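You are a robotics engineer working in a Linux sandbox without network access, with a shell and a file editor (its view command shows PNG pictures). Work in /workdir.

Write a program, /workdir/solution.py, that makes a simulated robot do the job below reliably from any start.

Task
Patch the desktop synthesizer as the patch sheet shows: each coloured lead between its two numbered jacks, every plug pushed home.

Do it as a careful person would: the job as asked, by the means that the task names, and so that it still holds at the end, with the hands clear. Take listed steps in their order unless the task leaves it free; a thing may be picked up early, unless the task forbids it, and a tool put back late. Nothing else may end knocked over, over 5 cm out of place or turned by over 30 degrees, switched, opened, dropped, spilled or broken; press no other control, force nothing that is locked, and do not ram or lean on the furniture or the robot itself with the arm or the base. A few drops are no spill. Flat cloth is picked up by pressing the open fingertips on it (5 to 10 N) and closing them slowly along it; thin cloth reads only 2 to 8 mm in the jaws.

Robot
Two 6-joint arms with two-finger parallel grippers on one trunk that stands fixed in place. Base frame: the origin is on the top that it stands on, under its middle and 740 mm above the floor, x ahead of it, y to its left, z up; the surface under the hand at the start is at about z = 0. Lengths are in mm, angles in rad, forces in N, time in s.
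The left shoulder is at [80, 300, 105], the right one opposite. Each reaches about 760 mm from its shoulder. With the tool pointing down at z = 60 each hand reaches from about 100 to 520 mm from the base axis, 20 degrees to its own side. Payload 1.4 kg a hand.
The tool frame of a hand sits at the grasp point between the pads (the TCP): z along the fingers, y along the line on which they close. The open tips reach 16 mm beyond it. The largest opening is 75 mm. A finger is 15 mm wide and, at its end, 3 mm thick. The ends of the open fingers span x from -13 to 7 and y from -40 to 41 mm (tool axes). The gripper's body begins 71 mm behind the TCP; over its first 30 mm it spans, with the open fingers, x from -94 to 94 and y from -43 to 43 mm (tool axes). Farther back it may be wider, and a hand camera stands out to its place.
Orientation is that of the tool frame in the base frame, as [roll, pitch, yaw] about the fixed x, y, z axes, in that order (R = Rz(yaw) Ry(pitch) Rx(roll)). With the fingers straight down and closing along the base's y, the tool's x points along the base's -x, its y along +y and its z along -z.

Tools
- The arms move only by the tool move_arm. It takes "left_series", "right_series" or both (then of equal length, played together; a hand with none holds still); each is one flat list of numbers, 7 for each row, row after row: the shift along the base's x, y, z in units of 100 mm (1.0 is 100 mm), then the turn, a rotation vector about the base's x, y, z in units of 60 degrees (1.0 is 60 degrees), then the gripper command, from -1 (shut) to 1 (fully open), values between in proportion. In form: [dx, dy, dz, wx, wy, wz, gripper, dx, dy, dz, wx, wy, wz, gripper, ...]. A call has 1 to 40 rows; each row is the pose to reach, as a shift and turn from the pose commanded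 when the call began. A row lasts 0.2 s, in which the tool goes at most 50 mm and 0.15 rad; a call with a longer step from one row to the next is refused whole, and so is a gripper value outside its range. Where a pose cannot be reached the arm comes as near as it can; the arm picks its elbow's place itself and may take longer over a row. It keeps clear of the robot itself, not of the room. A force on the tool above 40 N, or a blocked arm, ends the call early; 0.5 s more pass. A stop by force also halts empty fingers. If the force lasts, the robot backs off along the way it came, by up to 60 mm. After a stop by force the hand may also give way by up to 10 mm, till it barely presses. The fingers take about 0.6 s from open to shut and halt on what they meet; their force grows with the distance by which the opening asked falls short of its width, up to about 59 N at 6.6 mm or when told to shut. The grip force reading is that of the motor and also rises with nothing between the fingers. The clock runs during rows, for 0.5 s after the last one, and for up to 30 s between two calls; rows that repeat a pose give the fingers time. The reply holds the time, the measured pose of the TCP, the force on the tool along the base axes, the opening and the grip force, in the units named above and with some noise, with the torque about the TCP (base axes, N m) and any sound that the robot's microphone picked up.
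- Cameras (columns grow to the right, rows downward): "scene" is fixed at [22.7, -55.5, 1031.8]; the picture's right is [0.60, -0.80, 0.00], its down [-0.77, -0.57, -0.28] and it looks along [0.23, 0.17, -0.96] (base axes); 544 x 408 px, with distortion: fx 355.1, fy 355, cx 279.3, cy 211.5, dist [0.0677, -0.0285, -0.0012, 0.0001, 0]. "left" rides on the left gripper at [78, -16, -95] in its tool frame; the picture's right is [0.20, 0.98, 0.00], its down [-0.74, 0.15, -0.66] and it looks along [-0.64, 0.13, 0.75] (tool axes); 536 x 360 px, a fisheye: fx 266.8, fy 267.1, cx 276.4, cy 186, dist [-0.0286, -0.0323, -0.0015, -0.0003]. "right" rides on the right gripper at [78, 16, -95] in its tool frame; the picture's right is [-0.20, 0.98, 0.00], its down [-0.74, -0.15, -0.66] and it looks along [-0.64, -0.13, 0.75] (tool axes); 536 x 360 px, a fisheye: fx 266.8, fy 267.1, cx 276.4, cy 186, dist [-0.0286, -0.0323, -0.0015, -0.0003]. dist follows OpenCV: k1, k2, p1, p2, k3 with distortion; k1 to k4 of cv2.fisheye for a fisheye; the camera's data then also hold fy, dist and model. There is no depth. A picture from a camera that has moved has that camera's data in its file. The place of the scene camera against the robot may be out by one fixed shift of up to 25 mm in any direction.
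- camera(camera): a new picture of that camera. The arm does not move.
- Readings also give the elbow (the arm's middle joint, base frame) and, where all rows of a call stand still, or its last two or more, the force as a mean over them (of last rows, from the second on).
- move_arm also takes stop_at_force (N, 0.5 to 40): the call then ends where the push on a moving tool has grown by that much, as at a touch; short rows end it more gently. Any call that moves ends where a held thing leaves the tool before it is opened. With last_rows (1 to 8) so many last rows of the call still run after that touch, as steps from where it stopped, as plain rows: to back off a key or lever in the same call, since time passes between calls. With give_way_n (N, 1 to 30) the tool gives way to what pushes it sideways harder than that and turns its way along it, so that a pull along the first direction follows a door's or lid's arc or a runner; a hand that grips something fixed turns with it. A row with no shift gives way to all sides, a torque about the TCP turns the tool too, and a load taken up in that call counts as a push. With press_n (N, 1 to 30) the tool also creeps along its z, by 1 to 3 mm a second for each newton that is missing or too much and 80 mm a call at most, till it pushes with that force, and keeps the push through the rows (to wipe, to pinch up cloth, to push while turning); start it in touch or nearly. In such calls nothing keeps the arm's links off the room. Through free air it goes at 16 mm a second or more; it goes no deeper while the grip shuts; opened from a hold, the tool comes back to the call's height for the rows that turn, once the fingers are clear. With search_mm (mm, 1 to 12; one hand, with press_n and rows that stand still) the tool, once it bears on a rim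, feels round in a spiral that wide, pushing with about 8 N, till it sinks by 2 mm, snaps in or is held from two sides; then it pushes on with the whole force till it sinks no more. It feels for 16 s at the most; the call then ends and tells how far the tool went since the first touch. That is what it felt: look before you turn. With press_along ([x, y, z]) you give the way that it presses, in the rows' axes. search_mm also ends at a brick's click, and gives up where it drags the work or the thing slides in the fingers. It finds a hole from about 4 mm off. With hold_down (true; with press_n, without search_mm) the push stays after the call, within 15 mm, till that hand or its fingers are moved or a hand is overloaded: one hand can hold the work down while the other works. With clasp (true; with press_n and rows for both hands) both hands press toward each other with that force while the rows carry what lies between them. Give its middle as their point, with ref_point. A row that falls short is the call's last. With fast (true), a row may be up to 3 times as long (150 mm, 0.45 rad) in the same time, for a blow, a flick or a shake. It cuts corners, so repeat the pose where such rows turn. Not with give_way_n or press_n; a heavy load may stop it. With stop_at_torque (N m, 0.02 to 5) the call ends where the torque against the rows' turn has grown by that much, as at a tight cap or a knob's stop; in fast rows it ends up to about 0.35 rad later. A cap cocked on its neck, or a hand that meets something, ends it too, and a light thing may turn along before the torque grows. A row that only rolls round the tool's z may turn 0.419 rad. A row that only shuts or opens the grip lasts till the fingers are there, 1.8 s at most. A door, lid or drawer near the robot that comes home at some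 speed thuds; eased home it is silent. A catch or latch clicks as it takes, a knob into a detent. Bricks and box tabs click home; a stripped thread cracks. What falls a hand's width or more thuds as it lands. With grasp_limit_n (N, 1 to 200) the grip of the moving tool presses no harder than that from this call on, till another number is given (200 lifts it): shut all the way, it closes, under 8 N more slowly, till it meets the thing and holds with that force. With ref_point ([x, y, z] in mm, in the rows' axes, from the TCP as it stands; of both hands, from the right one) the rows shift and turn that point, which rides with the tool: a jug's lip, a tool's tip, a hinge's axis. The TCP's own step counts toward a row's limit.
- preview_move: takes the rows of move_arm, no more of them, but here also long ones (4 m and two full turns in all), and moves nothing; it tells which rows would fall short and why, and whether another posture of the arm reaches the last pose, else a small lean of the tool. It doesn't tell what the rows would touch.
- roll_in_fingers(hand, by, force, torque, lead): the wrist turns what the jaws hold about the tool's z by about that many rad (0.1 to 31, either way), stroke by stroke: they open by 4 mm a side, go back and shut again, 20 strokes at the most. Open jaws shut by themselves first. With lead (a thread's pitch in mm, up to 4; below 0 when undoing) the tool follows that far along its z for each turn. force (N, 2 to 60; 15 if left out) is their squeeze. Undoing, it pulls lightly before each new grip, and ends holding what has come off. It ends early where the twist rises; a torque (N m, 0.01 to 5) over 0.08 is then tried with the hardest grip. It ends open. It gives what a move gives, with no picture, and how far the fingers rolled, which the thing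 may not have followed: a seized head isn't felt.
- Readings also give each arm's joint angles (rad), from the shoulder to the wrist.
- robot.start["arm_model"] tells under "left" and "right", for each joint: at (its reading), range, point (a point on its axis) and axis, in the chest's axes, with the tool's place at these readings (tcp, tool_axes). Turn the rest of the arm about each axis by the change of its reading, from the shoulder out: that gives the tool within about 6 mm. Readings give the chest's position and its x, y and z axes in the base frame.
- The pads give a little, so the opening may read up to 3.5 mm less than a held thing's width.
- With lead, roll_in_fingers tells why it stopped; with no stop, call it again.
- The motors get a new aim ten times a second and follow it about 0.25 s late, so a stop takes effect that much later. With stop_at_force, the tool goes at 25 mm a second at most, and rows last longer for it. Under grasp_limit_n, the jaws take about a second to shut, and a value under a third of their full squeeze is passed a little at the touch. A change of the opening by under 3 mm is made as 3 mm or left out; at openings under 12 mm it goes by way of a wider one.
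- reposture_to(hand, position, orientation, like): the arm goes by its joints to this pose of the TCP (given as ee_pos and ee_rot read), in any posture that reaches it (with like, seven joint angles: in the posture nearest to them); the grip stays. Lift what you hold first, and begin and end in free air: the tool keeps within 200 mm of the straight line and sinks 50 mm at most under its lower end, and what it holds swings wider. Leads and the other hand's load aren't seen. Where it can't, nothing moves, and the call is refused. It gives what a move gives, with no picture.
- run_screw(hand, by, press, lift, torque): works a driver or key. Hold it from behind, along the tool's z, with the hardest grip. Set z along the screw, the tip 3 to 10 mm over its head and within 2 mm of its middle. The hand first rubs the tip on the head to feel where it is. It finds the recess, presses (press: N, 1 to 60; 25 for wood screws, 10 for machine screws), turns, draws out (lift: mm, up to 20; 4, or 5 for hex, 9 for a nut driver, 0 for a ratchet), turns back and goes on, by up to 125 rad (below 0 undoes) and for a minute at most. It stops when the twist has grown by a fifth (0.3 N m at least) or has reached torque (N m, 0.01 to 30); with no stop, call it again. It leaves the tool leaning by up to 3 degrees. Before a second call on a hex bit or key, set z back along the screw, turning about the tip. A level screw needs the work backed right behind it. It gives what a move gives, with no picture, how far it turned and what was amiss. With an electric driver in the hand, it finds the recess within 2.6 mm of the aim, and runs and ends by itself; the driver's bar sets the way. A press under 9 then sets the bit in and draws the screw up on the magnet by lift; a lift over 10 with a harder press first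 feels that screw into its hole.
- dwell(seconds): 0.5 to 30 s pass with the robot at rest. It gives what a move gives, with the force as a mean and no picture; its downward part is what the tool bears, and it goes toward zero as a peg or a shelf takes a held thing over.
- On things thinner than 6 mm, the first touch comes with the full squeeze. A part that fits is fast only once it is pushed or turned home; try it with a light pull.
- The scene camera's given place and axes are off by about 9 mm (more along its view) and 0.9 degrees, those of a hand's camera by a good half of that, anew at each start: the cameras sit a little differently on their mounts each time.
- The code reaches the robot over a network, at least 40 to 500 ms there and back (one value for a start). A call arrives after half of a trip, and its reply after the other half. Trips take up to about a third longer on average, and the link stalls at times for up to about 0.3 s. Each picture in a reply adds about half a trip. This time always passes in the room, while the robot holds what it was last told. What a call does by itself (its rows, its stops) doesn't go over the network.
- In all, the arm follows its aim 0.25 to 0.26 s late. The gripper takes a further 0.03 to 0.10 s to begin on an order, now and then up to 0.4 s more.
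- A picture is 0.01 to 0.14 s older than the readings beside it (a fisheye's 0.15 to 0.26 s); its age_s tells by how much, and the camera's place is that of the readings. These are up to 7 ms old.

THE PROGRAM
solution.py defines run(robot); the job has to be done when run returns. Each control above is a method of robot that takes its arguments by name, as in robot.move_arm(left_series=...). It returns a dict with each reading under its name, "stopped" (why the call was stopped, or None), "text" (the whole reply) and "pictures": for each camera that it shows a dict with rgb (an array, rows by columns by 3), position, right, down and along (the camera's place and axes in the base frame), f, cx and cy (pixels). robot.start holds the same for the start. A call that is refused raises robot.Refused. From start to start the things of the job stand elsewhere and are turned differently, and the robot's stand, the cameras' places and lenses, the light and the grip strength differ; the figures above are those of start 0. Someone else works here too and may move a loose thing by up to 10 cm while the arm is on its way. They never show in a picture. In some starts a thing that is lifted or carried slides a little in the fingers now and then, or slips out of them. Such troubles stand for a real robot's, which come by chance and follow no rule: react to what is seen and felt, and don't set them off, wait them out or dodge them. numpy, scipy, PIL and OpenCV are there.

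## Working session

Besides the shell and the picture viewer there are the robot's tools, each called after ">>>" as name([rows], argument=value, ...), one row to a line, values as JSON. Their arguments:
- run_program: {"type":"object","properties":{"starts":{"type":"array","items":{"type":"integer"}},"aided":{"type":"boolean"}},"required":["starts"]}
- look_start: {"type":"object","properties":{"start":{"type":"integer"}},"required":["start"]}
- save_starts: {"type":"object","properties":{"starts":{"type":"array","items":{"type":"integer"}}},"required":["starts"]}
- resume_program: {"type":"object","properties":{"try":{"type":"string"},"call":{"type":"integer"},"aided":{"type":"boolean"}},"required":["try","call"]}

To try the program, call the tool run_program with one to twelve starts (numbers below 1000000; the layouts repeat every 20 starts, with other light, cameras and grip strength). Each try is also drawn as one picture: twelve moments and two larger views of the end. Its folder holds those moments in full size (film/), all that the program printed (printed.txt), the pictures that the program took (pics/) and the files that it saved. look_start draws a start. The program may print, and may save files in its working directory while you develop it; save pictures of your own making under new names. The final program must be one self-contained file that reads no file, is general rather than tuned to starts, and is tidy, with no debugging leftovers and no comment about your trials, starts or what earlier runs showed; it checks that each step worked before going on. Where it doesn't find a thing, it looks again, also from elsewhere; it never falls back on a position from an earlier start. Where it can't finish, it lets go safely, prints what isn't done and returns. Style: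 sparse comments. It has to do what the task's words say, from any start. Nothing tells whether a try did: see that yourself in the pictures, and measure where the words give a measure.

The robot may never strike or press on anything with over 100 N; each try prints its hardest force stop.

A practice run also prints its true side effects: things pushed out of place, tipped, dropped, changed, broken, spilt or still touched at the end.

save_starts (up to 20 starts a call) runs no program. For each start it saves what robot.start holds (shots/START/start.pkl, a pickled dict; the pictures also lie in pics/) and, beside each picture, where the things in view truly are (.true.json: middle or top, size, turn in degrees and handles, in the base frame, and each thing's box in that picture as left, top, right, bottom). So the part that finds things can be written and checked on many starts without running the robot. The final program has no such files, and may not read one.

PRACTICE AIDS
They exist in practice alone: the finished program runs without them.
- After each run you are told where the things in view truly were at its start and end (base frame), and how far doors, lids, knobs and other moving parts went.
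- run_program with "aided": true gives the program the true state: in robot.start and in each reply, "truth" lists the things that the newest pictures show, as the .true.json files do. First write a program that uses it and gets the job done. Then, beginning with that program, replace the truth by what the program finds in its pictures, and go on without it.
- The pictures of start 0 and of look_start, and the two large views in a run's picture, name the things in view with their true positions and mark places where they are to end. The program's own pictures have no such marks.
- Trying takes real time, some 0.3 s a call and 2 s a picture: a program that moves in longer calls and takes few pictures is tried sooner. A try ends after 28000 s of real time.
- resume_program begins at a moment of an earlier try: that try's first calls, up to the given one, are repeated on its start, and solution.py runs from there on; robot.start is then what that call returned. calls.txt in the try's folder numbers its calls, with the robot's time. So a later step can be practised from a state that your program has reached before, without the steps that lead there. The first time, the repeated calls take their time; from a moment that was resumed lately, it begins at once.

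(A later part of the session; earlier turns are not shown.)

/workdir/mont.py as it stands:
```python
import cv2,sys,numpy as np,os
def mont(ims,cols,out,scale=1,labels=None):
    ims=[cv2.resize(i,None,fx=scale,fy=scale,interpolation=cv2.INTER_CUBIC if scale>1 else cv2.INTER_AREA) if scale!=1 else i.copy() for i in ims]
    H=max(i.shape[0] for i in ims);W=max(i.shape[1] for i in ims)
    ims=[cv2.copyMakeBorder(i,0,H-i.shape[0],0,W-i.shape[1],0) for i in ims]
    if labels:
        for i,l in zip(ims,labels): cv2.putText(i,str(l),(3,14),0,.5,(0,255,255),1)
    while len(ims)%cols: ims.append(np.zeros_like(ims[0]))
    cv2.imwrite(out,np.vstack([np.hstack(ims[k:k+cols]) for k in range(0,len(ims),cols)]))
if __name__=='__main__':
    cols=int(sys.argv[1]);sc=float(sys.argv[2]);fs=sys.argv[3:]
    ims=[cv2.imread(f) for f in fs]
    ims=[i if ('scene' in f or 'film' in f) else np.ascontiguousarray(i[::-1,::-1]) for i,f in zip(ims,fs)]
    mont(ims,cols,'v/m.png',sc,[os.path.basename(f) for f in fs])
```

>>> run_program(starts=[75,76,77,78,79,80,81,82,83,84,85,86], aided=true)

```text
start 75: the program ran to its end; ended at 1306 s after 788 calls; force stops 0; side effects: none; picture: runs/024_start75/film.png
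truly, at the start (base frame, mm): red patch lead middle [374.0, 415.0, 11.0]; red patch plug middle [210.0, 425.0, 15.0], turned 90.0 degrees; red patch plug middle [285.0, 399.0, 15.0], turned 90.0 degrees; yellow patch lead middle [374.0, 357.0, 11.0]; yellow patch plug middle [210.0, 367.0, 15.0], turned 90.0 degrees; yellow patch plug middle [285.0, 341.0, 15.0], turned 90.0 degrees; green patch lead middle [374.0, 299.0, 11.0]; green patch plug middle [210.0, 309.0, 15.0], turned 90.0 degrees; green patch plug middle [285.0, 283.0, 15.0], turned 90.0 degrees; blue patch lead middle [374.0, 241.0, 11.0]; blue patch plug middle [210.0, 251.0, 15.0], turned 90.0 degrees; blue patch plug middle [285.0, 225.0, 15.0], turned 90.0 degrees; orange patch lead middle [374.0, -245.0, 11.0]; orange patch plug middle [210.0, -235.0, 15.0], turned 90.0 degrees; orange patch plug middle [285.0, -261.0, 15.0], turned 90.0 degrees; purple patch lead middle [374.0, -315.0, 11.0]
truly, at the end (base frame, mm): red patch lead middle [331.0, 183.0, 131.0]; red patch plug middle [297.0, 107.0, 56.0], turned 61.0 degrees; red patch plug middle [297.0, 149.0, 56.0], turned 101.0 degrees; yellow patch lead middle [268.0, 161.0, 146.0]; yellow patch plug middle [243.0, 65.0, 56.0], turned 97.0 degrees; yellow patch plug middle [243.0, 149.0, 56.0], turned 108.0 degrees; green patch lead middle [303.0, 97.0, 127.0]; green patch plug middle [297.0, -19.0, 56.0], turned 109.0 degrees; green patch plug middle [243.0, 107.0, 56.0], turned 115.0 degrees; blue patch lead middle [278.0, 54.0, 140.0]; blue patch plug middle [243.0, -19.0, 56.0], turned 151.0 degrees; blue patch plug middle [243.0, 23.0, 56.0], turned 113.0 degrees; orange patch lead middle [336.0, -96.0, 142.0]; orange patch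 plug middle [243.0, -61.0, 56.0], turned 83.0 degrees; orange patch plug middle [297.0, -103.0, 56.0], turned 158.0 degrees; purple patch lead middle [305.0, -11.0, 150.0]
[361] SETBACK orange 7 the plug sits badly in the fingers

start 76: the program ran to its end; ended at 1107 s after 801 calls; force stops 0; side effects: none; picture: runs/024_start76/film.png
truly, at the start (base frame, mm): red patch lead middle [374.0, 365.0, 11.0]; red patch plug middle [210.0, 375.0, 15.0], turned 90.0 degrees; red patch plug middle [285.0, 349.0, 15.0], turned 90.0 degrees; yellow patch lead middle [374.0, 307.0, 11.0]; yellow patch plug middle [210.0, 317.0, 15.0], turned 90.0 degrees; yellow patch plug middle [285.0, 291.0, 15.0], turned 90.0 degrees; green patch lead middle [374.0, 249.0, 11.0]; green patch plug middle [210.0, 259.0, 15.0], turned 90.0 degrees; green patch plug middle [285.0, 233.0, 15.0], turned 90.0 degrees; blue patch lead middle [374.0, 191.0, 11.0]; blue patch plug middle [210.0, 201.0, 15.0], turned 90.0 degrees; blue patch plug middle [285.0, 175.0, 15.0], turned 90.0 degrees; orange patch lead middle [374.0, -295.0, 11.0]; orange patch plug middle [210.0, -285.0, 15.0], turned 90.0 degrees; orange patch plug middle [285.0, -311.0, 15.0], turned 90.0 degrees; purple patch lead middle [374.0, -365.0, 11.0]
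truly, at the end (base frame, mm): red patch lead middle [330.0, 130.0, 132.0]; red patch plug middle [297.0, 57.0, 56.0], turned 60.0 degrees; red patch plug middle [297.0, 99.0, 56.0], turned 95.0 degrees; yellow patch lead middle [267.0, 110.0, 147.0]; yellow patch plug middle [243.0, 15.0, 56.0], turned 112.0 degrees; yellow patch plug middle [243.0, 99.0, 56.0], turned 98.0 degrees; green patch lead middle [304.0, 46.0, 128.0]; green patch plug middle [297.0, -69.0, 56.0], turned 96.0 degrees; green patch plug middle [243.0, 57.0, 56.0], turned 96.0 degrees; blue patch lead middle [288.0, -43.0, 156.0]; blue patch plug middle [243.0, -69.0, 56.0], turned 131.0 degrees; blue patch plug middle [243.0, -27.0, 56.0], turned 113.0 degrees; orange patch lead middle [336.0, -146.0, 143.0]; orange patch plug middle [243.0, -111.0, 56.0], turned 84.0 degrees; orange patch plug middle [297.0, -153.0, 56.0], turned 156.0 degrees; purple patch lead middle [308.0, -60.0, 148.0]
[301] SETBACK orange 7 the plug sits badly in the fingers

start 77: the program ran to its end; ended at 1016 s after 772 calls; force stops 0; side effects: none; picture: runs/024_start77/film.png
truly, at the start (base frame, mm): red patch lead middle [374.0, 415.0, 11.0]; red patch plug middle [210.0, 425.0, 15.0], turned 90.0 degrees; red patch plug middle [285.0, 399.0, 15.0], turned 90.0 degrees; yellow patch lead middle [374.0, 357.0, 11.0]; yellow patch plug middle [210.0, 367.0, 15.0], turned 90.0 degrees; yellow patch plug middle [285.0, 341.0, 15.0], turned 90.0 degrees; green patch lead middle [374.0, 299.0, 11.0]; green patch plug middle [210.0, 309.0, 15.0], turned 90.0 degrees; green patch plug middle [285.0, 283.0, 15.0], turned 90.0 degrees; blue patch lead middle [374.0, 241.0, 11.0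]; blue patch plug middle [210.0, 251.0, 15.0], turned 90.0 degrees; blue patch plug middle [285.0, 225.0, 15.0], turned 90.0 degrees; orange patch lead middle [374.0, -245.0, 11.0]; orange patch plug middle [210.0, -235.0, 15.0], turned 90.0 degrees; orange patch plug middle [285.0, -261.0, 15.0], turned 90.0 degrees; purple patch lead middle [374.0, -315.0, 11.0]
truly, at the end (base frame, mm): red patch lead middle [330.0, 183.0, 138.0]; red patch plug middle [297.0, 107.0, 56.0], turned 58.0 degrees; red patch plug middle [297.0, 149.0, 56.0], turned 95.0 degrees; yellow patch lead middle [264.0, 159.0, 149.0]; yellow patch plug middle [243.0, 65.0, 56.0], turned 97.0 degrees; yellow patch plug middle [243.0, 149.0, 56.0], turned 96.0 degrees; green patch lead middle [303.0, 98.0, 129.0]; green patch plug middle [297.0, -19.0, 56.0], turned 121.0 degrees; green patch plug middle [243.0, 107.0, 56.0], turned 96.0 degrees; blue patch lead middle [286.0, 24.0, 151.0]; blue patch plug middle [243.0, -19.0, 56.0], turned 149.0 degrees; blue patch plug middle [243.0, 23.0, 57.0], turned 114.0 degrees; orange patch lead middle [333.0, -95.0, 148.0]; orange patch plug middle [243.0, -61.0, 56.0], turned 84.0 degrees; orange patch plug middle [297.0, -103.0, 56.0], turned 175.0 degrees; purple patch lead middle [304.0, -8.0, 151.0]

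start 78: the program ran to its end; ended at 1105 s after 818 calls; force stops 0; side effects: none; picture: runs/024_start78/film.png
truly, at the start (base frame, mm): red patch lead middle [374.0, 415.0, 11.0]; red patch plug middle [210.0, 425.0, 15.0], turned 90.0 degrees; red patch plug middle [285.0, 399.0, 15.0], turned 90.0 degrees; yellow patch lead middle [374.0, 357.0, 11.0]; yellow patch plug middle [210.0, 367.0, 15.0], turned 90.0 degrees; yellow patch plug middle [285.0, 341.0, 15.0], turned 90.0 degrees; green patch lead middle [374.0, 299.0, 11.0]; green patch plug middle [210.0, 309.0, 15.0], turned 90.0 degrees; green patch plug middle [285.0, 283.0, 15.0], turned 90.0 degrees; blue patch lead middle [374.0, 241.0, 11.0]; blue patch plug middle [210.0, 251.0, 15.0], turned 90.0 degrees; blue patch plug middle [285.0, 225.0, 15.0], turned 90.0 degrees; orange patch lead middle [374.0, -245.0, 11.0]; orange patch plug middle [210.0, -235.0, 15.0], turned 90.0 degrees; orange patch plug middle [285.0, -261.0, 15.0], turned 90.0 degrees; purple patch lead middle [374.0, -315.0, 11.0]
truly, at the end (base frame, mm): red patch lead middle [309.0, 188.0, 127.0]; red patch plug middle [297.0, 107.0, 56.0], turned 79.0 degrees; red patch plug middle [297.0, 149.0, 56.0], turned 96.0 degrees; yellow patch lead middle [281.0, 161.0, 126.0]; yellow patch plug middle [243.0, 65.0, 56.0], turned 96.0 degrees; yellow patch plug middle [243.0, 149.0, 56.0], turned 96.0 degrees; green patch lead middle [298.0, 92.0, 124.0]; green patch plug middle [297.0, -19.0, 56.0], turned 125.0 degrees; green patch plug middle [243.0, 107.0, 56.0], turned 96.0 degrees; blue patch lead middle [280.0, 11.0, 164.0]; blue patch plug middle [243.0, -19.0, 56.0], turned -48.0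 degrees; blue patch plug middle [243.0, 23.0, 56.0], turned 113.0 degrees; orange patch lead middle [335.0, -95.0, 146.0]; orange patch plug middle [243.0, -61.0, 57.0], turned 84.0 degrees; orange patch plug middle [297.0, -103.0, 56.0], turned 156.0 degrees; purple patch lead middle [302.0, -8.0, 151.0]
[866] SETBACK blue 13 the plug sits badly in the fingers

start 79: the program ran to its end; ended at 1036 s after 787 calls; force stops 0; side effects: none; picture: runs/024_start79/film.png
truly, at the start (base frame, mm): red patch lead middle [374.0, 415.0, 11.0]; red patch plug middle [210.0, 425.0, 15.0], turned 90.0 degrees; red patch plug middle [285.0, 399.0, 15.0], turned 90.0 degrees; yellow patch lead middle [374.0, 357.0, 11.0]; yellow patch plug middle [210.0, 367.0, 15.0], turned 90.0 degrees; yellow patch plug middle [285.0, 341.0, 15.0], turned 90.0 degrees; green patch lead middle [374.0, 299.0, 11.0]; green patch plug middle [210.0, 309.0, 15.0], turned 90.0 degrees; green patch plug middle [285.0, 283.0, 15.0], turned 90.0 degrees; blue patch lead middle [374.0, 241.0, 11.0]; blue patch plug middle [210.0, 251.0, 15.0], turned 90.0 degrees; blue patch plug middle [285.0, 225.0, 15.0], turned 90.0 degrees; orange patch lead middle [374.0, -245.0, 11.0]; orange patch plug middle [210.0, -235.0, 15.0], turned 90.0 degrees; orange patch plug middle [285.0, -261.0, 15.0], turned 90.0 degrees; purple patch lead middle [374.0, -315.0, 11.0]
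truly, at the end (base frame, mm): red patch lead middle [335.0, 170.0, 133.0]; red patch plug middle [297.0, 106.0, 56.0], turned 68.0 degrees; red patch plug middle [297.0, 148.0, 56.0], turned 95.0 degrees; yellow patch lead middle [270.0, 160.0, 144.0]; yellow patch plug middle [243.0, 64.0, 56.0], turned 113.0 degrees; yellow patch plug middle [243.0, 148.0, 56.0], turned 95.0 degrees; green patch lead middle [304.0, 93.0, 127.0]; green patch plug middle [297.0, -20.0, 56.0], turned 108.0 degrees; green patch plug middle [243.0, 106.0, 56.0], turned 94.0 degrees; blue patch lead middle [261.0, -33.0, 152.0]; blue patch plug middle [243.0, 22.0, 56.0], turned 114.0 degrees; blue patch plug middle [243.0, -20.0, 56.0], turned -126.0 degrees; orange patch lead middle [337.0, -95.0, 142.0]; orange patch plug middle [243.0, -62.0, 56.0], turned 65.0 degrees; orange patch plug middle [297.0, -104.0, 56.0], turned 156.0 degrees; purple patch lead middle [305.0, -9.0, 150.0]
[292] SETBACK orange 7 the plug sits badly in the fingers
[815] SETBACK blue 13 the grasp missed

start 80: the program ran to its end; ended at 1207 s after 836 calls; force stops 0; side effects: none; picture: runs/024_start80/film.png
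truly, at the start (base frame, mm): red patch lead middle [424.0, 465.0, 11.0]; red patch plug middle [260.0, 475.0, 15.0], turned 90.0 degrees; red patch plug middle [335.0, 449.0, 15.0], turned 90.0 degrees; yellow patch lead middle [424.0, 407.0, 11.0]; yellow patch plug middle [260.0, 417.0, 15.0], turned 90.0 degrees; yellow patch plug middle [335.0, 391.0, 15.0], turned 90.0 degrees; green patch lead middle [424.0, 349.0, 11.0]; green patch plug middle [260.0, 359.0, 15.0], turned 90.0 degrees; green patch plug middle [335.0, 333.0, 15.0], turned 90.0 degrees; blue patch lead middle [424.0, 291.0, 11.0]; blue patch plug middle [260.0, 301.0, 15.0], turned 90.0 degrees; blue patch plug middle [335.0, 275.0, 15.0], turned 90.0 degrees; orange patch lead middle [424.0, -195.0, 11.0]; orange patch plug middle [260.0, -185.0, 15.0], turned 90.0 degrees; orange patch plug middle [335.0, -211.0, 15.0], turned 90.0 degrees; purple patch lead middle [424.0, -265.0, 11.0]
truly, at the end (base frame, mm): red patch lead middle [338.0, 228.0, 98.0]; red patch plug middle [336.0, 155.0, 56.0], turned 63.0 degrees; red patch plug middle [334.0, 196.0, 56.0], turned 99.0 degrees; yellow patch lead middle [309.0, 209.0, 141.0]; yellow patch plug middle [284.0, 110.0, 56.0], turned 115.0 degrees; yellow patch plug middle [280.0, 194.0, 56.0], turned 98.0 degrees; green patch lead middle [339.0, 138.0, 127.0]; green patch plug middle [341.0, 29.0, 56.0], turned 126.0 degrees; green patch plug middle [282.0, 153.0, 56.0], turned 114.0 degrees; blue patch lead middle [337.0, 55.0, 145.0]; blue patch plug middle [287.0, 26.0, 56.0], turned 136.0 degrees; blue patch plug middle [286.0, 68.0, 56.0], turned 98.0 degrees; orange patch lead middle [382.0, -50.0, 145.0]; orange patch plug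 middle [289.0, -16.0, 56.0], turned 85.0 degrees; orange patch plug middle [345.0, -55.0, 56.0], turned 159.0 degrees; purple patch lead middle [351.0, 39.0, 147.0]
[874] SETBACK blue 13 the plug sits badly in the fingers

start 81: the program ran to its end; ended at 923 s after 1703 calls; force stops 0; side effects: none; picture: runs/024_start81/film.png
truly, at the start (base frame, mm): red patch lead middle [374.0, 415.0, 11.0]; red patch plug middle [210.0, 425.0, 15.0], turned 90.0 degrees; red patch plug middle [285.0, 399.0, 15.0], turned 90.0 degrees; yellow patch lead middle [374.0, 357.0, 11.0]; yellow patch plug middle [210.0, 367.0, 15.0], turned 90.0 degrees; yellow patch plug middle [285.0, 341.0, 15.0], turned 90.0 degrees; green patch lead middle [374.0, 299.0, 11.0]; green patch plug middle [210.0, 309.0, 15.0], turned 90.0 degrees; green patch plug middle [285.0, 283.0, 15.0], turned 90.0 degrees; blue patch lead middle [374.0, 241.0, 11.0]; blue patch plug middle [210.0, 251.0, 15.0], turned 90.0 degrees; blue patch plug middle [285.0, 225.0, 15.0], turned 90.0 degrees; orange patch lead middle [374.0, -245.0, 11.0]; orange patch plug middle [210.0, -235.0, 15.0], turned 90.0 degrees; orange patch plug middle [285.0, -261.0, 15.0], turned 90.0 degrees; purple patch lead middle [374.0, -315.0, 11.0]
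truly, at the end (base frame, mm): red patch lead middle [284.0, 183.0, 128.0]; red patch plug middle [263.0, 101.0, 56.0], turned 68.0 degrees; red patch plug middle [257.0, 143.0, 56.0], turned 122.0 degrees; yellow patch lead middle [375.0, 357.0, 11.0]; yellow patch plug middle [211.0, 369.0, 15.0], turned 88.0 degrees; yellow patch plug middle [285.0, 341.0, 15.0], turned 90.0 degrees; green patch lead middle [268.0, 86.0, 119.0]; green patch plug middle [278.0, -24.0, 56.0], turned 107.0 degrees; green patch plug middle [209.0, 94.0, 56.0], turned 124.0 degrees; blue patch lead middle [145.0, 33.0, 77.0]; blue patch plug middle [156.0, 196.0, 10.0], turned 168.0 degrees; blue patch plug middle [219.0, 11.0, 56.0], turned 121.0 degrees; orange patch lead middle [320.0, -88.0, 150.0]; orange patch plug middle [230.0, -72.0, 56.0], turned 94.0 degrees; orange patch plug middle [289.0, -107.0, 56.0], turned -106.0 degrees; purple patch lead middle [278.0, -14.0, 156.0]
[712] SETBACK blue 13 the arm was stopped on its way
[753] SETBACK blue 13 the arm was stopped on its way
[781] SETBACK blue 13 the arm was stopped on its way
[808] SETBACK blue 13 the arm was stopped on its way
[835] SETBACK blue 13 the arm was stopped on its way
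[861] SETBACK blue 13 the arm was stopped on its way
[889] SETBACK blue 13 the arm was stopped on its way
[916] SETBACK blue 13 the arm was stopped on its way
Not done: cap
Not done: the yellow lead is not home in jack 9
Not done: the yellow lead is not home in jack 11
Not done: the blue lead is not home in jack 13

start 82: the program ran to its end; ended at 1195 s after 1011 calls; force stops 0; side effects: none; picture: runs/024_start82/film.png
truly, at the start (base frame, mm): red patch lead middle [367.0, 516.0, 11.0]; red patch plug middle [203.0, 524.0, 15.0], turned 91.0 degrees; red patch plug middle [278.0, 499.0, 15.0], turned 91.0 degrees; yellow patch lead middle [368.0, 458.0, 11.0]; yellow patch plug middle [204.0, 466.0, 15.0], turned 91.0 degrees; yellow patch plug middle [279.0, 441.0, 15.0], turned 91.0 degrees; green patch lead middle [369.0, 400.0, 11.0]; green patch plug middle [204.0, 408.0, 15.0], turned 91.0 degrees; green patch plug middle [280.0, 383.0, 15.0], turned 91.0 degrees; blue patch lead middle [369.0, 343.0, 11.0]; blue patch plug middle [205.0, 350.0, 15.0], turned 91.0 degrees; blue patch plug middle [281.0, 325.0, 15.0], turned 91.0 degrees; orange patch lead middle [374.0, -145.0, 11.0]; orange patch plug middle [210.0, -135.0, 15.0], turned 90.0 degrees; orange patch plug middle [285.0, -161.0, 15.0], turned 90.0 degrees; purple patch lead middle [374.0, -215.0, 11.0]
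truly, at the end (base frame, mm): red patch lead middle [330.0, 280.0, 141.0]; red patch plug middle [297.0, 207.0, 56.0], turned 60.0 degrees; red patch plug middle [297.0, 249.0, 56.0], turned 97.0 degrees; yellow patch lead middle [267.0, 262.0, 146.0]; yellow patch plug middle [243.0, 165.0, 56.0], turned 111.0 degrees; yellow patch plug middle [243.0, 249.0, 56.0], turned 97.0 degrees; green patch lead middle [305.0, 196.0, 130.0]; green patch plug middle [297.0, 81.0, 56.0], turned 101.0 degrees; green patch plug middle [243.0, 207.0, 56.0], turned 86.0 degrees; blue patch lead middle [288.0, 120.0, 149.0]; blue patch plug middle [243.0, 81.0, 56.0], turned 129.0 degrees; blue patch plug middle [243.0, 123.0, 56.0], turned 96.0 degrees; orange patch lead middle [337.0, 33.0, 135.0]; orange patch plug middle [243.0, 39.0, 56.0], turned -174.0 degrees; orange patch plug middle [297.0, -3.0, 56.0], turned 141.0 degrees; purple patch lead middle [307.0, 91.0, 147.0]
[918] SETBACK blue 13 the arm was stopped on its way

start 83: the program ran to its end; ended at 1003 s after 767 calls; force stops 1, the hardest at 40 N; side effects: none; picture: runs/024_start83/film.png
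truly, at the start (base frame, mm): red patch lead middle [374.0, 365.0, 11.0]; red patch plug middle [210.0, 375.0, 15.0], turned 90.0 degrees; red patch plug middle [285.0, 349.0, 15.0], turned 90.0 degrees; yellow patch lead middle [374.0, 307.0, 11.0]; yellow patch plug middle [210.0, 317.0, 15.0], turned 90.0 degrees; yellow patch plug middle [285.0, 291.0, 15.0], turned 90.0 degrees; green patch lead middle [374.0, 249.0, 11.0]; green patch plug middle [210.0, 259.0, 15.0], turned 90.0 degrees; green patch plug middle [285.0, 233.0, 15.0], turned 90.0 degrees; blue patch lead middle [374.0, 191.0, 11.0]; blue patch plug middle [210.0, 201.0, 15.0], turned 90.0 degrees; blue patch plug middle [285.0, 175.0, 15.0], turned 90.0 degrees; orange patch lead middle [374.0, -295.0, 11.0]; orange patch plug middle [210.0, -285.0, 15.0], turned 90.0 degrees; orange patch plug middle [285.0, -311.0, 15.0], turned 90.0 degrees; purple patch lead middle [374.0, -365.0, 11.0]
truly, at the end (base frame, mm): red patch lead middle [308.0, 136.0, 114.0]; red patch plug middle [297.0, 57.0, 56.0], turned 133.0 degrees; red patch plug middle [297.0, 99.0, 56.0], turned 97.0 degrees; yellow patch lead middle [374.0, 307.0, 11.0]; yellow patch plug middle [210.0, 317.0, 15.0], turned 88.0 degrees; yellow patch plug middle [285.0, 291.0, 15.0], turned 90.0 degrees; green patch lead middle [288.0, 36.0, 150.0]; green patch plug middle [297.0, -69.0, 56.0], turned 80.0 degrees; green patch plug middle [243.0, 57.0, 56.0], turned 98.0 degrees; blue patch lead middle [247.0, 60.0, 108.0]; blue patch plug middle [205.0, 189.0, 15.0], turned 173.0 degrees; blue patch plug middle [243.0, -27.0, 56.0], turned 113.0 degrees; orange patch lead middle [335.0, -141.0, 146.0]; orange patch plug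 middle [243.0, -111.0, 56.0], turned 86.0 degrees; orange patch plug middle [297.0, -153.0, 56.0], turned 160.0 degrees; purple patch lead middle [297.0, -59.0, 154.0]
[177] SETBACK red 2 the plug slipped out
[215] SETBACK red 2 the grasp missed
[911] SETBACK blue 13 the plug sits badly in the fingers
[935] SETBACK blue 13 its plug is not where it seemed
[949] SETBACK blue 13 the arm was stopped on its way
[963] SETBACK blue 13 the arm was stopped on its way
[977] SETBACK blue 13 the arm was stopped on its way
[991] SETBACK blue 13 the arm was stopped on its way
Not done: cap
Not done: the yellow lead is not home in jack 9
Not done: the yellow lead is not home in jack 11
Not done: the blue lead is not home in jack 13

start 84: the program ran to its end; ended at 949 s after 782 calls; force stops 0; side effects: none; picture: runs/024_start84/film.png
truly, at the start (base frame, mm): red patch lead middle [424.0, 515.0, 11.0]; red patch plug middle [260.0, 525.0, 15.0], turned 90.0 degrees; red patch plug middle [335.0, 499.0, 15.0], turned 90.0 degrees; yellow patch lead middle [424.0, 457.0, 11.0]; yellow patch plug middle [260.0, 467.0, 15.0], turned 90.0 degrees; yellow patch plug middle [335.0, 441.0, 15.0], turned 90.0 degrees; green patch lead middle [424.0, 399.0, 11.0]; green patch plug middle [260.0, 409.0, 15.0], turned 90.0 degrees; green patch plug middle [335.0, 383.0, 15.0], turned 90.0 degrees; blue patch lead middle [424.0, 341.0, 11.0]; blue patch plug middle [260.0, 351.0, 15.0], turned 90.0 degrees; blue patch plug middle [335.0, 325.0, 15.0], turned 90.0 degrees; orange patch lead middle [424.0, -145.0, 11.0]; orange patch plug middle [260.0, -135.0, 15.0], turned 90.0 degrees; orange patch plug middle [335.0, -161.0, 15.0], turned 90.0 degrees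; purple patch lead middle [424.0, -215.0, 11.0]
truly, at the end (base frame, mm): red patch lead middle [383.0, 279.0, 140.0]; red patch plug middle [347.0, 207.0, 56.0], turned 59.0 degrees; red patch plug middle [347.0, 249.0, 56.0], turned 94.0 degrees; yellow patch lead middle [317.0, 261.0, 147.0]; yellow patch plug middle [293.0, 165.0, 56.0], turned 129.0 degrees; yellow patch plug middle [293.0, 249.0, 56.0], turned 111.0 degrees; green patch lead middle [353.0, 195.0, 131.0]; green patch plug middle [347.0, 81.0, 56.0], turned 99.0 degrees; green patch plug middle [293.0, 207.0, 56.0], turned 95.0 degrees; blue patch lead middle [322.0, 107.0, 170.0]; blue patch plug middle [293.0, 81.0, 56.0], turned -51.0 degrees; blue patch plug middle [293.0, 123.0, 56.0], turned 110.0 degrees; orange patch lead middle [383.0, 13.0, 145.0]; orange patch plug middle [293.0, 39.0, 56.0], turned 71.0 degrees; orange patch plug middle [347.0, -3.0, 56.0], turned -114.0 degrees; purple patch lead middle [344.0, 93.0, 155.0]
[737] SETBACK blue 13 the plug sits badly in the fingers

start 85: the program ran to its end; ended at 1137 s after 774 calls; force stops 0; side effects: none; picture: runs/024_start85/film.png
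truly, at the start (base frame, mm): red patch lead middle [424.0, 415.0, 11.0]; red patch plug middle [260.0, 425.0, 15.0], turned 90.0 degrees; red patch plug middle [335.0, 399.0, 15.0], turned 90.0 degrees; yellow patch lead middle [424.0, 357.0, 11.0]; yellow patch plug middle [260.0, 367.0, 15.0], turned 90.0 degrees; yellow patch plug middle [335.0, 341.0, 15.0], turned 90.0 degrees; green patch lead middle [424.0, 299.0, 11.0]; green patch plug middle [260.0, 309.0, 15.0], turned 90.0 degrees; green patch plug middle [335.0, 283.0, 15.0], turned 90.0 degrees; blue patch lead middle [424.0, 241.0, 11.0]; blue patch plug middle [260.0, 251.0, 15.0], turned 90.0 degrees; blue patch plug middle [335.0, 225.0, 15.0], turned 90.0 degrees; orange patch lead middle [424.0, -245.0, 11.0]; orange patch plug middle [260.0, -235.0, 15.0], turned 90.0 degrees; orange patch plug middle [335.0, -261.0, 15.0], turned 90.0 degrees; purple patch lead middle [424.0, -315.0, 11.0]
truly, at the end (base frame, mm): red patch lead middle [380.0, 182.0, 139.0]; red patch plug middle [347.0, 107.0, 56.0], turned 61.0 degrees; red patch plug middle [347.0, 149.0, 56.0], turned 95.0 degrees; yellow patch lead middle [321.0, 162.0, 143.0]; yellow patch plug middle [293.0, 65.0, 56.0], turned 128.0 degrees; yellow patch plug middle [293.0, 149.0, 56.0], turned 114.0 degrees; green patch lead middle [353.0, 97.0, 128.0]; green patch plug middle [347.0, -19.0, 56.0], turned 110.0 degrees; green patch plug middle [293.0, 107.0, 56.0], turned 112.0 degrees; blue patch lead middle [334.0, 21.0, 155.0]; blue patch plug middle [293.0, -19.0, 56.0], turned 148.0 degrees; blue patch plug middle [293.0, 23.0, 56.0], turned 114.0 degrees; orange patch lead middle [384.0, -95.0, 147.0]; orange patch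 plug middle [293.0, -61.0, 56.0], turned 85.0 degrees; orange patch plug middle [347.0, -103.0, 56.0], turned 157.0 degrees; purple patch lead middle [352.0, -9.0, 152.0]
[880] SETBACK blue 13 the grasp missed

start 86: the program ran to its end; ended at 1166 s after 788 calls; force stops 1, the hardest at 40 N; side effects: none; picture: runs/024_start86/film.png
truly, at the start (base frame, mm): red patch lead middle [374.0, 365.0, 11.0]; red patch plug middle [210.0, 375.0, 15.0], turned 90.0 degrees; red patch plug middle [285.0, 349.0, 15.0], turned 90.0 degrees; yellow patch lead middle [374.0, 307.0, 11.0]; yellow patch plug middle [210.0, 317.0, 15.0], turned 90.0 degrees; yellow patch plug middle [285.0, 291.0, 15.0], turned 90.0 degrees; green patch lead middle [374.0, 249.0, 11.0]; green patch plug middle [210.0, 259.0, 15.0], turned 90.0 degrees; green patch plug middle [285.0, 233.0, 15.0], turned 90.0 degrees; blue patch lead middle [374.0, 191.0, 11.0]; blue patch plug middle [210.0, 201.0, 15.0], turned 90.0 degrees; blue patch plug middle [285.0, 175.0, 15.0], turned 90.0 degrees; orange patch lead middle [374.0, -295.0, 11.0]; orange patch plug middle [210.0, -285.0, 15.0], turned 90.0 degrees; orange patch plug middle [285.0, -311.0, 15.0], turned 90.0 degrees; purple patch lead middle [374.0, -365.0, 11.0]
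truly, at the end (base frame, mm): red patch lead middle [320.0, 118.0, 134.0]; red patch plug middle [297.0, 57.0, 56.0], turned 78.0 degrees; red patch plug middle [297.0, 99.0, 56.0], turned 95.0 degrees; yellow patch lead middle [275.0, 104.0, 146.0]; yellow patch plug middle [243.0, 15.0, 56.0], turned 114.0 degrees; yellow patch plug middle [243.0, 99.0, 56.0], turned 96.0 degrees; green patch lead middle [336.0, -20.0, 103.0]; green patch plug middle [243.0, 57.0, 56.0], turned 96.0 degrees; green patch plug middle [297.0, -69.0, 56.0], turned 96.0 degrees; blue patch lead middle [285.0, -29.0, 151.0]; blue patch plug middle [243.0, -69.0, 56.0], turned 133.0 degrees; blue patch plug middle [243.0, -27.0, 56.0], turned 101.0 degrees; orange patch lead middle [334.0, -137.0, 145.0]; orange patch plug middle [243.0, -111.0, 56.0], turned 68.0 degrees; orange patch plug middle [297.0, -153.0, 56.0], turned -133.0 degrees; purple patch lead middle [303.0, -62.0, 153.0]
```

```bash
cd /workdir; grep -c TRACE runs/024*/log.txt | grep -v ':0'; grep -c pop runs/024*/log.txt | grep -v ':0'; grep -h INSPECT runs/024*/log.txt | cut -c1-420; for d in runs/024_start*; do echo ${d#runs/024_start} $(grep -E "PICK blue|SETBACK blue" $d/log.txt | sed -e 's/^\[[0-9.]*\]//' -e 's/blue //' -e 's/  */ /g' | cut -c1-40 | head -6 | tr '\n' '|'); done
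```

```text
runs/024_start82/log.txt:1
[1293.2] INSPECT {1: [2.0], 2: [1.5, 2.0], 14: [1.0, 1.0, 1.0], 7: [1.5], 10: [0.5, 1.0], 5: [1.5, 0.5, 2.0], 15: [0.5, 0.5], 3: [1.0, 0.5], 8: [3.5], 16: [2.5, 2.5], 12: [0.0, -0.5, 0.5], 13: [0.0, 0.5, 0.0], 9: [1.0, 1.5], 11: [1.0, 1.0, 1.5]} [set(), set(), set(), set()]
[1095.7] INSPECT {1: [2.0], 2: [2.0, 2.5], 14: [1.5, 0.5, 0.5], 7: [1.0, 1.5], 10: [1.0, 1.0], 5: [1.5, 0.5], 15: [0.0, -0.5], 3: [0.5, 0.5], 8: [2.0, 2.0], 16: [1.5, 2.0], 12: [0.5, 0.0, 0.0], 13: [0.0, 0.0, -0.5], 9: [1.0, 1.0], 11: [1.0, 1.0, 1.5]} [set(), set(), set(), set()]
[1005.1] INSPECT {1: [2.5], 2: [2.0, 2.0], 14: [2.0, 1.0, 1.0], 7: [1.5], 10: [1.0, 1.5], 5: [2.0, 0.5, 1.5], 15: [0.5, 0.0], 3: [2.0, 0.5], 8: [5.0, 3.0], 16: [2.0, 3.0], 12: [1.0, 0.5, 0.5], 13: [0.5, 0.0, 0.0], 9: [1.5, 1.5], 11: [2.0, 1.5, 2.0]} [set(), set(), set(), set()]
[1094.7] INSPECT {1: [1.5], 2: [0.5, 1.0], 14: [1.5, 1.0, 0.5], 7: [1.0, 1.0], 10: [0.5, 1.0], 5: [1.5, 1.0, 1.0], 15: [0.0, 0.0], 3: [0.5, 0.5], 8: [4.0, 2.0], 16: [2.0, 2.0], 12: [0.0, -0.5, 0.0], 13: [0.0, 0.0, -0.5], 9: [0.0, 0.5], 11: [0.5, 0.5, 1.0]} [set(), set(), set(), set()]
[1025.2] INSPECT {1: [1.5], 2: [1.0, 1.5], 14: [1.0, 0.0, -0.5], 7: [0.5], 10: [0.5, 1.0], 5: [1.5, 1.0, 1.5], 15: [0.0, 0.0], 3: [0.5, 0.5], 8: [2.0, 2.0], 16: [2.0, 2.5], 12: [0.5, -0.5, 0.5], 13: [0.0, 0.5, 0.0], 9: [0.5, 0.5], 11: [0.5, 0.5, 0.5]} [set(), set(), set(), set()]
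[1195.3] INSPECT {1: [2.5], 2: [2.5], 14: [2.0, 0.5, 0.0], 7: [1.5, 1.0], 10: [1.0, 1.5], 5: [2.0, 1.0, 1.5], 15: [0.0, -0.5], 3: [1.0, 0.5], 8: [2.5, 2.0], 16: [1.5, 1.5], 12: [0.5, 0.0, 0.0], 13: [0.5, 0.0, -0.5], 9: [1.5, 2.0], 11: [1.5, 1.5, 1.5]} [set(), set(), set(), set()]
[479.6] INSPECT {1: [1.5, 2.0], 2: [1.5, 2.0], 14: [], 7: [1.5, 0.0], 10: [0.5, 2.0], 5: [2.0, 2.5, 2.5]} [set(), {14}, {14}, {14}]
[1183.8] INSPECT {1: [2.0], 2: [1.5, 2.0], 7: [1.5], 10: [0.5, 1.5], 5: [1.5, 2.5], 14: [1.0, 1.0, 1.0], 15: [1.0, 1.0], 3: [1.0, 0.5], 8: [3.0], 16: [2.5, 2.5], 12: [0.0, 0.0, 0.5], 13: [0.0, 1.0, 0.5], 9: [1.0, 1.5], 11: [1.0, 1.0, 2.0]} [set(), set(), set(), set()]
[938.3] INSPECT {1: [2.0], 2: [1.0, 2.0], 14: [1.0, 0.5, 0.0], 7: [1.5], 10: [1.5, 1.5], 5: [2.0, 1.5, 2.5], 15: [1.0, 0.5], 3: [1.0, 0.5], 8: [4.5, 2.0], 16: [2.0, 2.0], 12: [0.5, 0.0, 1.0], 13: [0.5, 1.0, 0.5], 9: [0.5, 1.0], 11: [0.5, 1.0, 1.5]} [set(), set(), set(), set()]
[1125.2] INSPECT {1: [1.5], 2: [1.0, 1.0], 14: [0.5, 0.0, 0.0], 7: [0.5], 10: [1.0, 1.0], 5: [1.0, 1.0, 1.5], 15: [0.0, 0.0], 3: [1.0, 0.5], 8: [3.0, 2.0], 16: [1.5, 2.0], 12: [0.0, -0.5, 0.0], 13: [0.0, 0.0, 0.0], 9: [0.5, 1.0], 11: [0.5, 0.5, 1.0]} [set(), set(), set(), set()]
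[1153.8] INSPECT {1: [0.5, 2.0], 2: [2.0], 14: [1.0, 1.0, 1.0], 7: [1.5, 1.5], 10: [1.0, 1.0], 5: [1.5, 1.5, 2.0], 15: [0.5, 0.0], 3: [1.0, 0.5, 1.0], 8: [5.0, 2.0], 16: [2.5, 2.5], 12: [0.5, 0.0, 0.5], 13: [0.5, 0.5, 0.0], 9: [1.0, 1.5], 11: [1.5, 1.0, 1.5]} [set(), set(), set(), set()]
75 PICK 12 [ 26.6 225. -32.8] -2 -1| PICK 13 [-66. 217.3 -29.1] -11 13|
76 PICK 12 [ 25.9 225.2 -32.8] 0 1| PICK 13 [-76.6 202.9 -29.6] -44 10|
77 PICK 12 [ 24.3 225.1 -34.3] 0 0| PICK 13 [-74.7 205.6 -29.6] -25 12|
78 PICK 12 [ 24.9 224.3 -36.2] -1 1| PICK 13 [-102.1 189.9 -33.1] -77 3| SETBACK 13 the plug sits badly in the f| PICK 13 [-52.1 255.5 -36.3] -69 0|
79 PICK 12 [-50.2 249.9 -34.9] -1 0| PICK 13 [ -7.2 199.7 -34.7] -8 0| SETBACK 13 the grasp missed| PICK 13 [ 6. 198.8 -26.1] -14 14|
80 PICK 12 [ 27.3 224.9 -33.9] 0 1| PICK 13 [-103.4 179. -41.9] -79 -10| SETBACK 13 the plug sits badly in the f| PICK 13 [-53.4 253.3 -33.8] -70 -1|
81 PICK 12 [ 24.9 224.2 -36.2] 0 -1| PICK 13 [-102. 187.6 -33. ] -71 -14| SETBACK 13 the arm was stopped on its w| PICK 13 [-71.7 201.2 -33.7] -97 -3| SETBACK 13 the arm was stopped on its w| PICK 13 [-72.4 205.1 -35. ] -93 -6|
82 PICK 12 [ 20.7 224.2 -37.1] 0 0| PICK 13 [-86.5 204.9 -33.6] 157 8| SETBACK 13 the arm was stopped on its w| PICK 13 [-88. 190.9 -33.8] -49 4|
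83 PICK 12 [ 25.4 225. -35.6] 0 0| PICK 13 [-72.7 199.3 -29.8] -38 12| SETBACK 13 the plug sits badly in the f| PICK 13 [-46.9 250.4 -36.9] -75 0| SETBACK 13 its plug is not where it see| PICK 13 [-66.9 228.3 -34.5] -98 3|
84 PICK 12 [ 24.5 224.9 -34. ] 0 1| PICK 13 [-100.7 184.6 -34.7] -72 1| SETBACK 13 the plug sits badly in the f| PICK 13 [-56.7 260.2 -34.8] -64 0|
85 PICK 12 [ 22.3 225. -33.2] -1 0| PICK 13 [-66.5 196.7 -28.1] -29 11| SETBACK 13 the grasp missed| PICK 13 [-68.8 195.6 -26.7] -22 14|
86 PICK 12 [ 21.4 224.1 -32.2] 0 2| PICK 13 [-87. 192. -28.4] -51 21|
```

```bash
cd /workdir && for s in 75 76 77 78 79 80 81 82 83 84 85 86; do m=$(awk '/PICK blue 13/{print l; exit} /pic .* seek/{l=$3}' runs/024_start$s/log.txt); echo -n "$s:$m "; done > /tmp/sel; python pk.py 024 4 0.72 nomark $(cat /tmp/sel)
```

```text
(no output)
```

View /workdir/v/m.png

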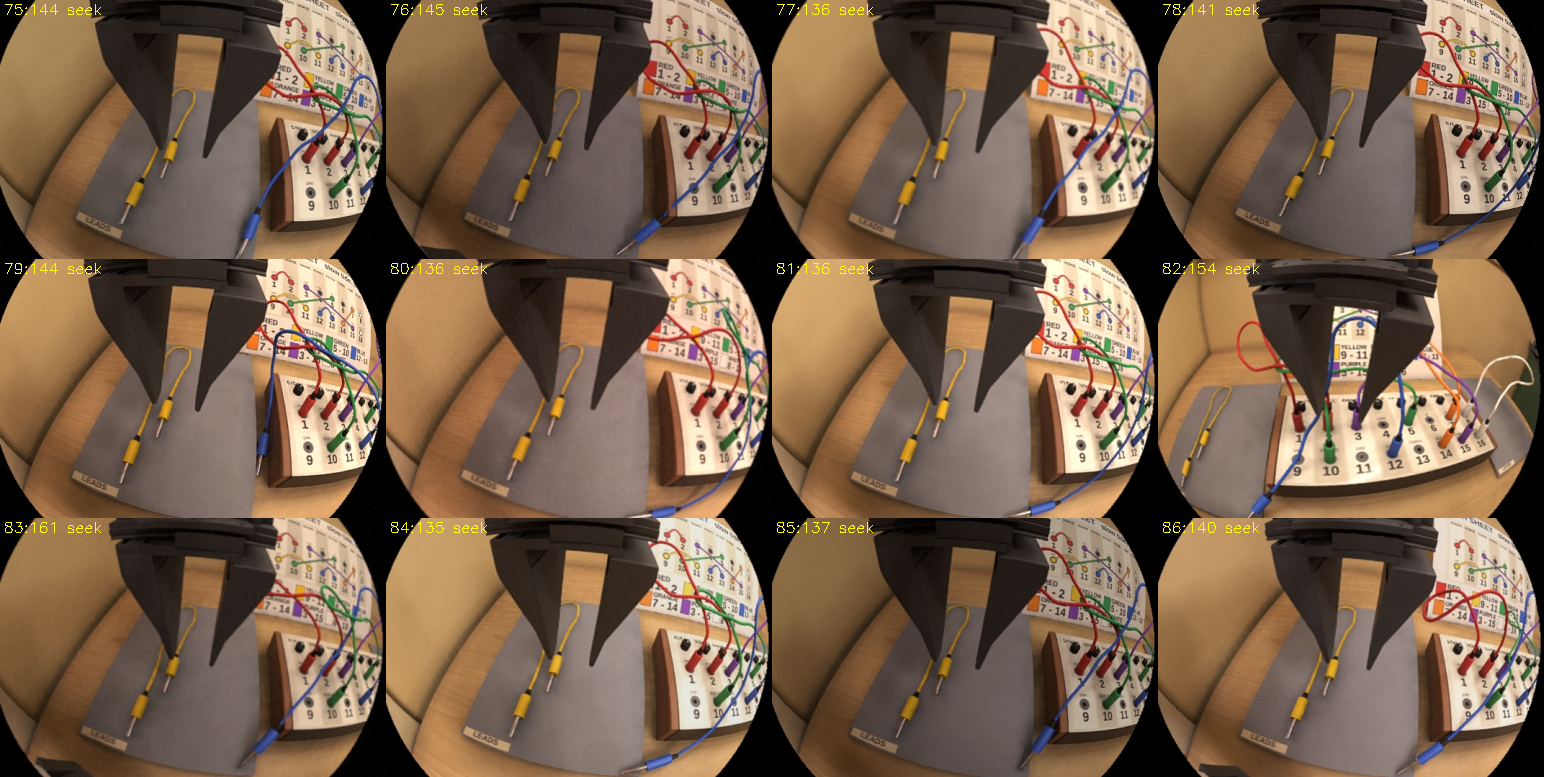

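```bash
cd /workdir && sh() { awk -v a=$2 -v b=$3 '{t=substr($1,2)+0} t>=a&&t<=b' runs/024_start$1/log.txt | grep -vE "track|standing|truth" | sed -e 's/  */ /g' -e 's/lag \[[^]]*\]//' | cut -c1-230 | uniq | awk '/preview/{n++; if(n>3) next} {print}'; }; sh 81 676 754; echo; sh 83 936 950
```

```text
[676.3] mv l [243.1 26.8 98.9]  F [-1.7 2.7 0.2] w 12.70
[676.3] touch [ 0.7 0.4 -1.9] [-1.7 2.7 0.2]
[679.9] mv l [240.4 24.6 98. ]  F [1.8 1.3 3.9] w 12.70
[679.9] pic 133 l land
[679.9] landed blue 12 [ 0.3 0.2 -1.1] across [-0.4 -0.2 -0.6] 0.32
[681.9] mv l [240.1 24.5 97.9]  F [0.6 2. 3.4] w 13.50
[684.6] mv l [219.3 20.1 100.9]  F [ 0.1 -0.6 -1.2] w 13.60
[684.6] pic 134 l arc
[684.6] arc [-3.4 -0.2 39.7] proud 20.00 lead -1.00
[686.9] mv l [219.3 20.2 100.8]  F [ 0.3 0.1 -0.8] w 13.00
[688.0] mv l [219.8 20.5 92. ]  F [-1. -0.9 7.3] w 13.00
[688.0] push 7 [-2. -0.7 30.8] [-1. -0.9 7.3]
[689.2] mv l [218.8 21.2 88.3]  F [-1.2 -1.7 15.3] w 13.00
[689.2] push 13 [-3.1 -0.1 27.1] [-1.2 -1.7 15.3]
[690.4] mv l [218.3 20.9 77.4]  F [-0.4 -1.3 18. ] w 13.00 heard: snap
[690.4] push 18 [-3.7 -0.3 16.2] [-0.4 -1.3 18. ]
[691.6] mv l [220.2 20.4 80.2]  F [-0.5 0.1 0.4] w 13.00
[691.6] pic 135 l let
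[691.6] seated -0.50
[693.9] mv l [219.9 20.4 80.1]  F [0. 1.6 0.4] w 26.00
[695.6] mv l [208.4 18.4 108.5]  F [ 0. 0. -1.8] w 26.00
[697.4] mv l [177.3 9.1 174.2]  F [ 1.1 1.2 -2.4] w 26.00
[699.8] mv l [159.8 19.8 211.5]  F [-0.6 1.2 -3. ] w 26.00
[699.8] IN blue 12 True
[703.1] mv l [199.8 302.7 152.2]  F [-0.9 -0.9 1.3] w 26.00
[703.1] pic 136 l seek
[703.1] plug blue [-102. 187.6 -33. ] -71 -14 0.85 
[703.1] PICK blue 13 [-102. 187.6 -33. ] -71 -14
[703.1] grasp [ 79.6 -36. 0.8]
[707.8] mv l [203.8 202.1 86.1]  F [2.6 1.3 3. ] w 26.20
[707.8] pic 137 l near
[709.7] mv l [157.5 185. 81. ]  F [21.2 8.8 7.5] w 27.70
[709.7] pic 138 l near
[709.7] near [135.8 184.7 8. ] -71 -30 0.98 -12
[709.7] grasp [ 75. -12. 0.]
[712.5] mv l [166. 189.6 69.1]  F [ 1.1 -0.4 0.6] w 26.00 stopped in row 7 (left hand): the held thing left the tool; the commanded pose is now the measured one
[712.5] SETBACK blue 13 the arm was stopped on its way
[712.5] pic 139 s setback
[713.7] mv l [165. 188.3 68. ]  F [ 0.4 -1. 0.7] w 25.90
[715.7] mv l [162.1 184.6 144.9]  F [ 1. -0.3 -2.4] w 26.00
[716.6] mv l [162.1 184.6 144.9]  F [ 0.5 0. -0.4] w 26.00
[720.6] mv l [200.5 297.6 149.9]  F [ 0.4 -1. 2.2] w 26.00
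[720.6] pic 140 l seek
[722.1] mv l [201. 297.1 168. ]  F [-2.5 -0.2 -2.8] w 26.00
[724.6] mv l [214.6 109.5 183.2]  F [0.3 0.1 0.2] w 26.00
[724.6] pic 141 l find
[724.6] pic 142 l seek
[724.6] plug blue [-24.9 16.9 9.5] -47 8 0.80 taken
[731.6] mv l [146.5 387.7 148.2]  F [0.6 1. 1.4] w 26.00
[731.6] pic 143 l seek
[731.6] plug blue [-71.7 201.2 -33.7] -97 -3 0.87 
[731.6] PICK blue 13 [-71.7 201.2 -33.7] -97 -3
[731.6] preview left hand would fall short: row 1, 2, 3 (row 1: the arm would meet the robot's body; short by 179.0 mm and 1.204 rad; no clear posture reaches the last pose from here; it does with the tool turned by [0.314, 0.332,
[731.6] preview left hand would fall short: row 1, 2, 3 (row 1: the arm would meet the robot's body; short by 181.0 mm and 1.204 rad; no clear posture reaches the last pose from here; it does with the tool turned by [0.157, 0.157,
[731.6] preview left hand would fall short: row 1, 2, 3 (row 1: the arm would meet the robot's body; short by 176.0 mm and 1.204 rad; no clear posture reaches the last pose from here; it does with the tool turned by [0.332, 0.332,
[731.6] grasp [96.8 4. 16.3]
[743.0] mv l [123.7 209.4 103.4]  F [ 1.9 -0.3 2.7] w 26.00 left hand out of reach, approached as far as the arm can: row 12 (row 12: the arm would meet the robot's body; short by 15.0 mm and 0.087 rad)
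[743.7] mv l [123.9 209.5 103.4]  F [1.2 0.4 0.8] w 26.00
[745.7] mv l [137.9 182.1 64.6]  F [0.1 2.2 0.3] w 25.90
[745.7] pic 144 l near
[745.7] near [137.8 187.7 13.2] -93 -11 1.00 -5
[745.7] grasp [ 59. -28. 14.8]
[753.4] mv l [132.1 184.4 57.3]  F [-0.9 1.2 6.8] w 26.00 left hand out of reach, approached as far as the arm can: row 6 (row 6: the arm would meet the robot's body; short by 9.0 mm and 0.157 rad)
[753.4] SETBACK blue 13 the arm was stopped on its way
[753.4] pic 145 s setback

[937.0] mv l [204.8 195.8 60.9]  F [ 2.7 -2.3 0.5] w 25.60 stops so far: 1, the hardest at 40 N
[939.1] mv l [205.8 196.5 150.5]  F [ 0.6 1.8 -3.1] w 25.60 stops so far: 1, the hardest at 40 N
[942.5] mv l [212. 249.1 149.8]  F [1.9 0. 2.5] w 25.60 stops so far: 1, the hardest at 40 N
[942.5] pic 172 l seek
[942.5] plug blue [-66.9 228.3 -34.5] -98 3 0.80 
[942.5] PICK blue 13 [-66.9 228.3 -34.5] -98 3
[942.5] grasp [ 85.3 -20. 4.5]
[947.3] mv l [125.9 188.2 95.9]  F [ 0.6 -2.6 1.3] w 25.60 left hand out of reach, approached as far as the arm can: row 13 (row 13: the arm would meet the robot's body; short by 10.0 mm and 0.14 rad) stops so far: 1, the hardest 
[948.1] mv l [125.6 188.6 95.9]  F [ 0.6 0.7 -0.4] w 25.60 stops so far: 1, the hardest at 40 N
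[949.0] mv l [131.4 184.9 93.2]  F [-1.4 -0.3 1.4] w 25.60 left hand out of reach, approached as far as the arm can: row 1 (row 1: the arm would meet the robot's body; short by 4.0 mm and 0.017 rad) stops so far: 1, the hardest at
[949.0] SETBACK blue 13 the arm was stopped on its way
[949.0] pic 173 s setback
```

```bash
cd /workdir && python pk.py 024 3 0.95 nomark 81:136-139,144,145
```

```text
(no output)
```

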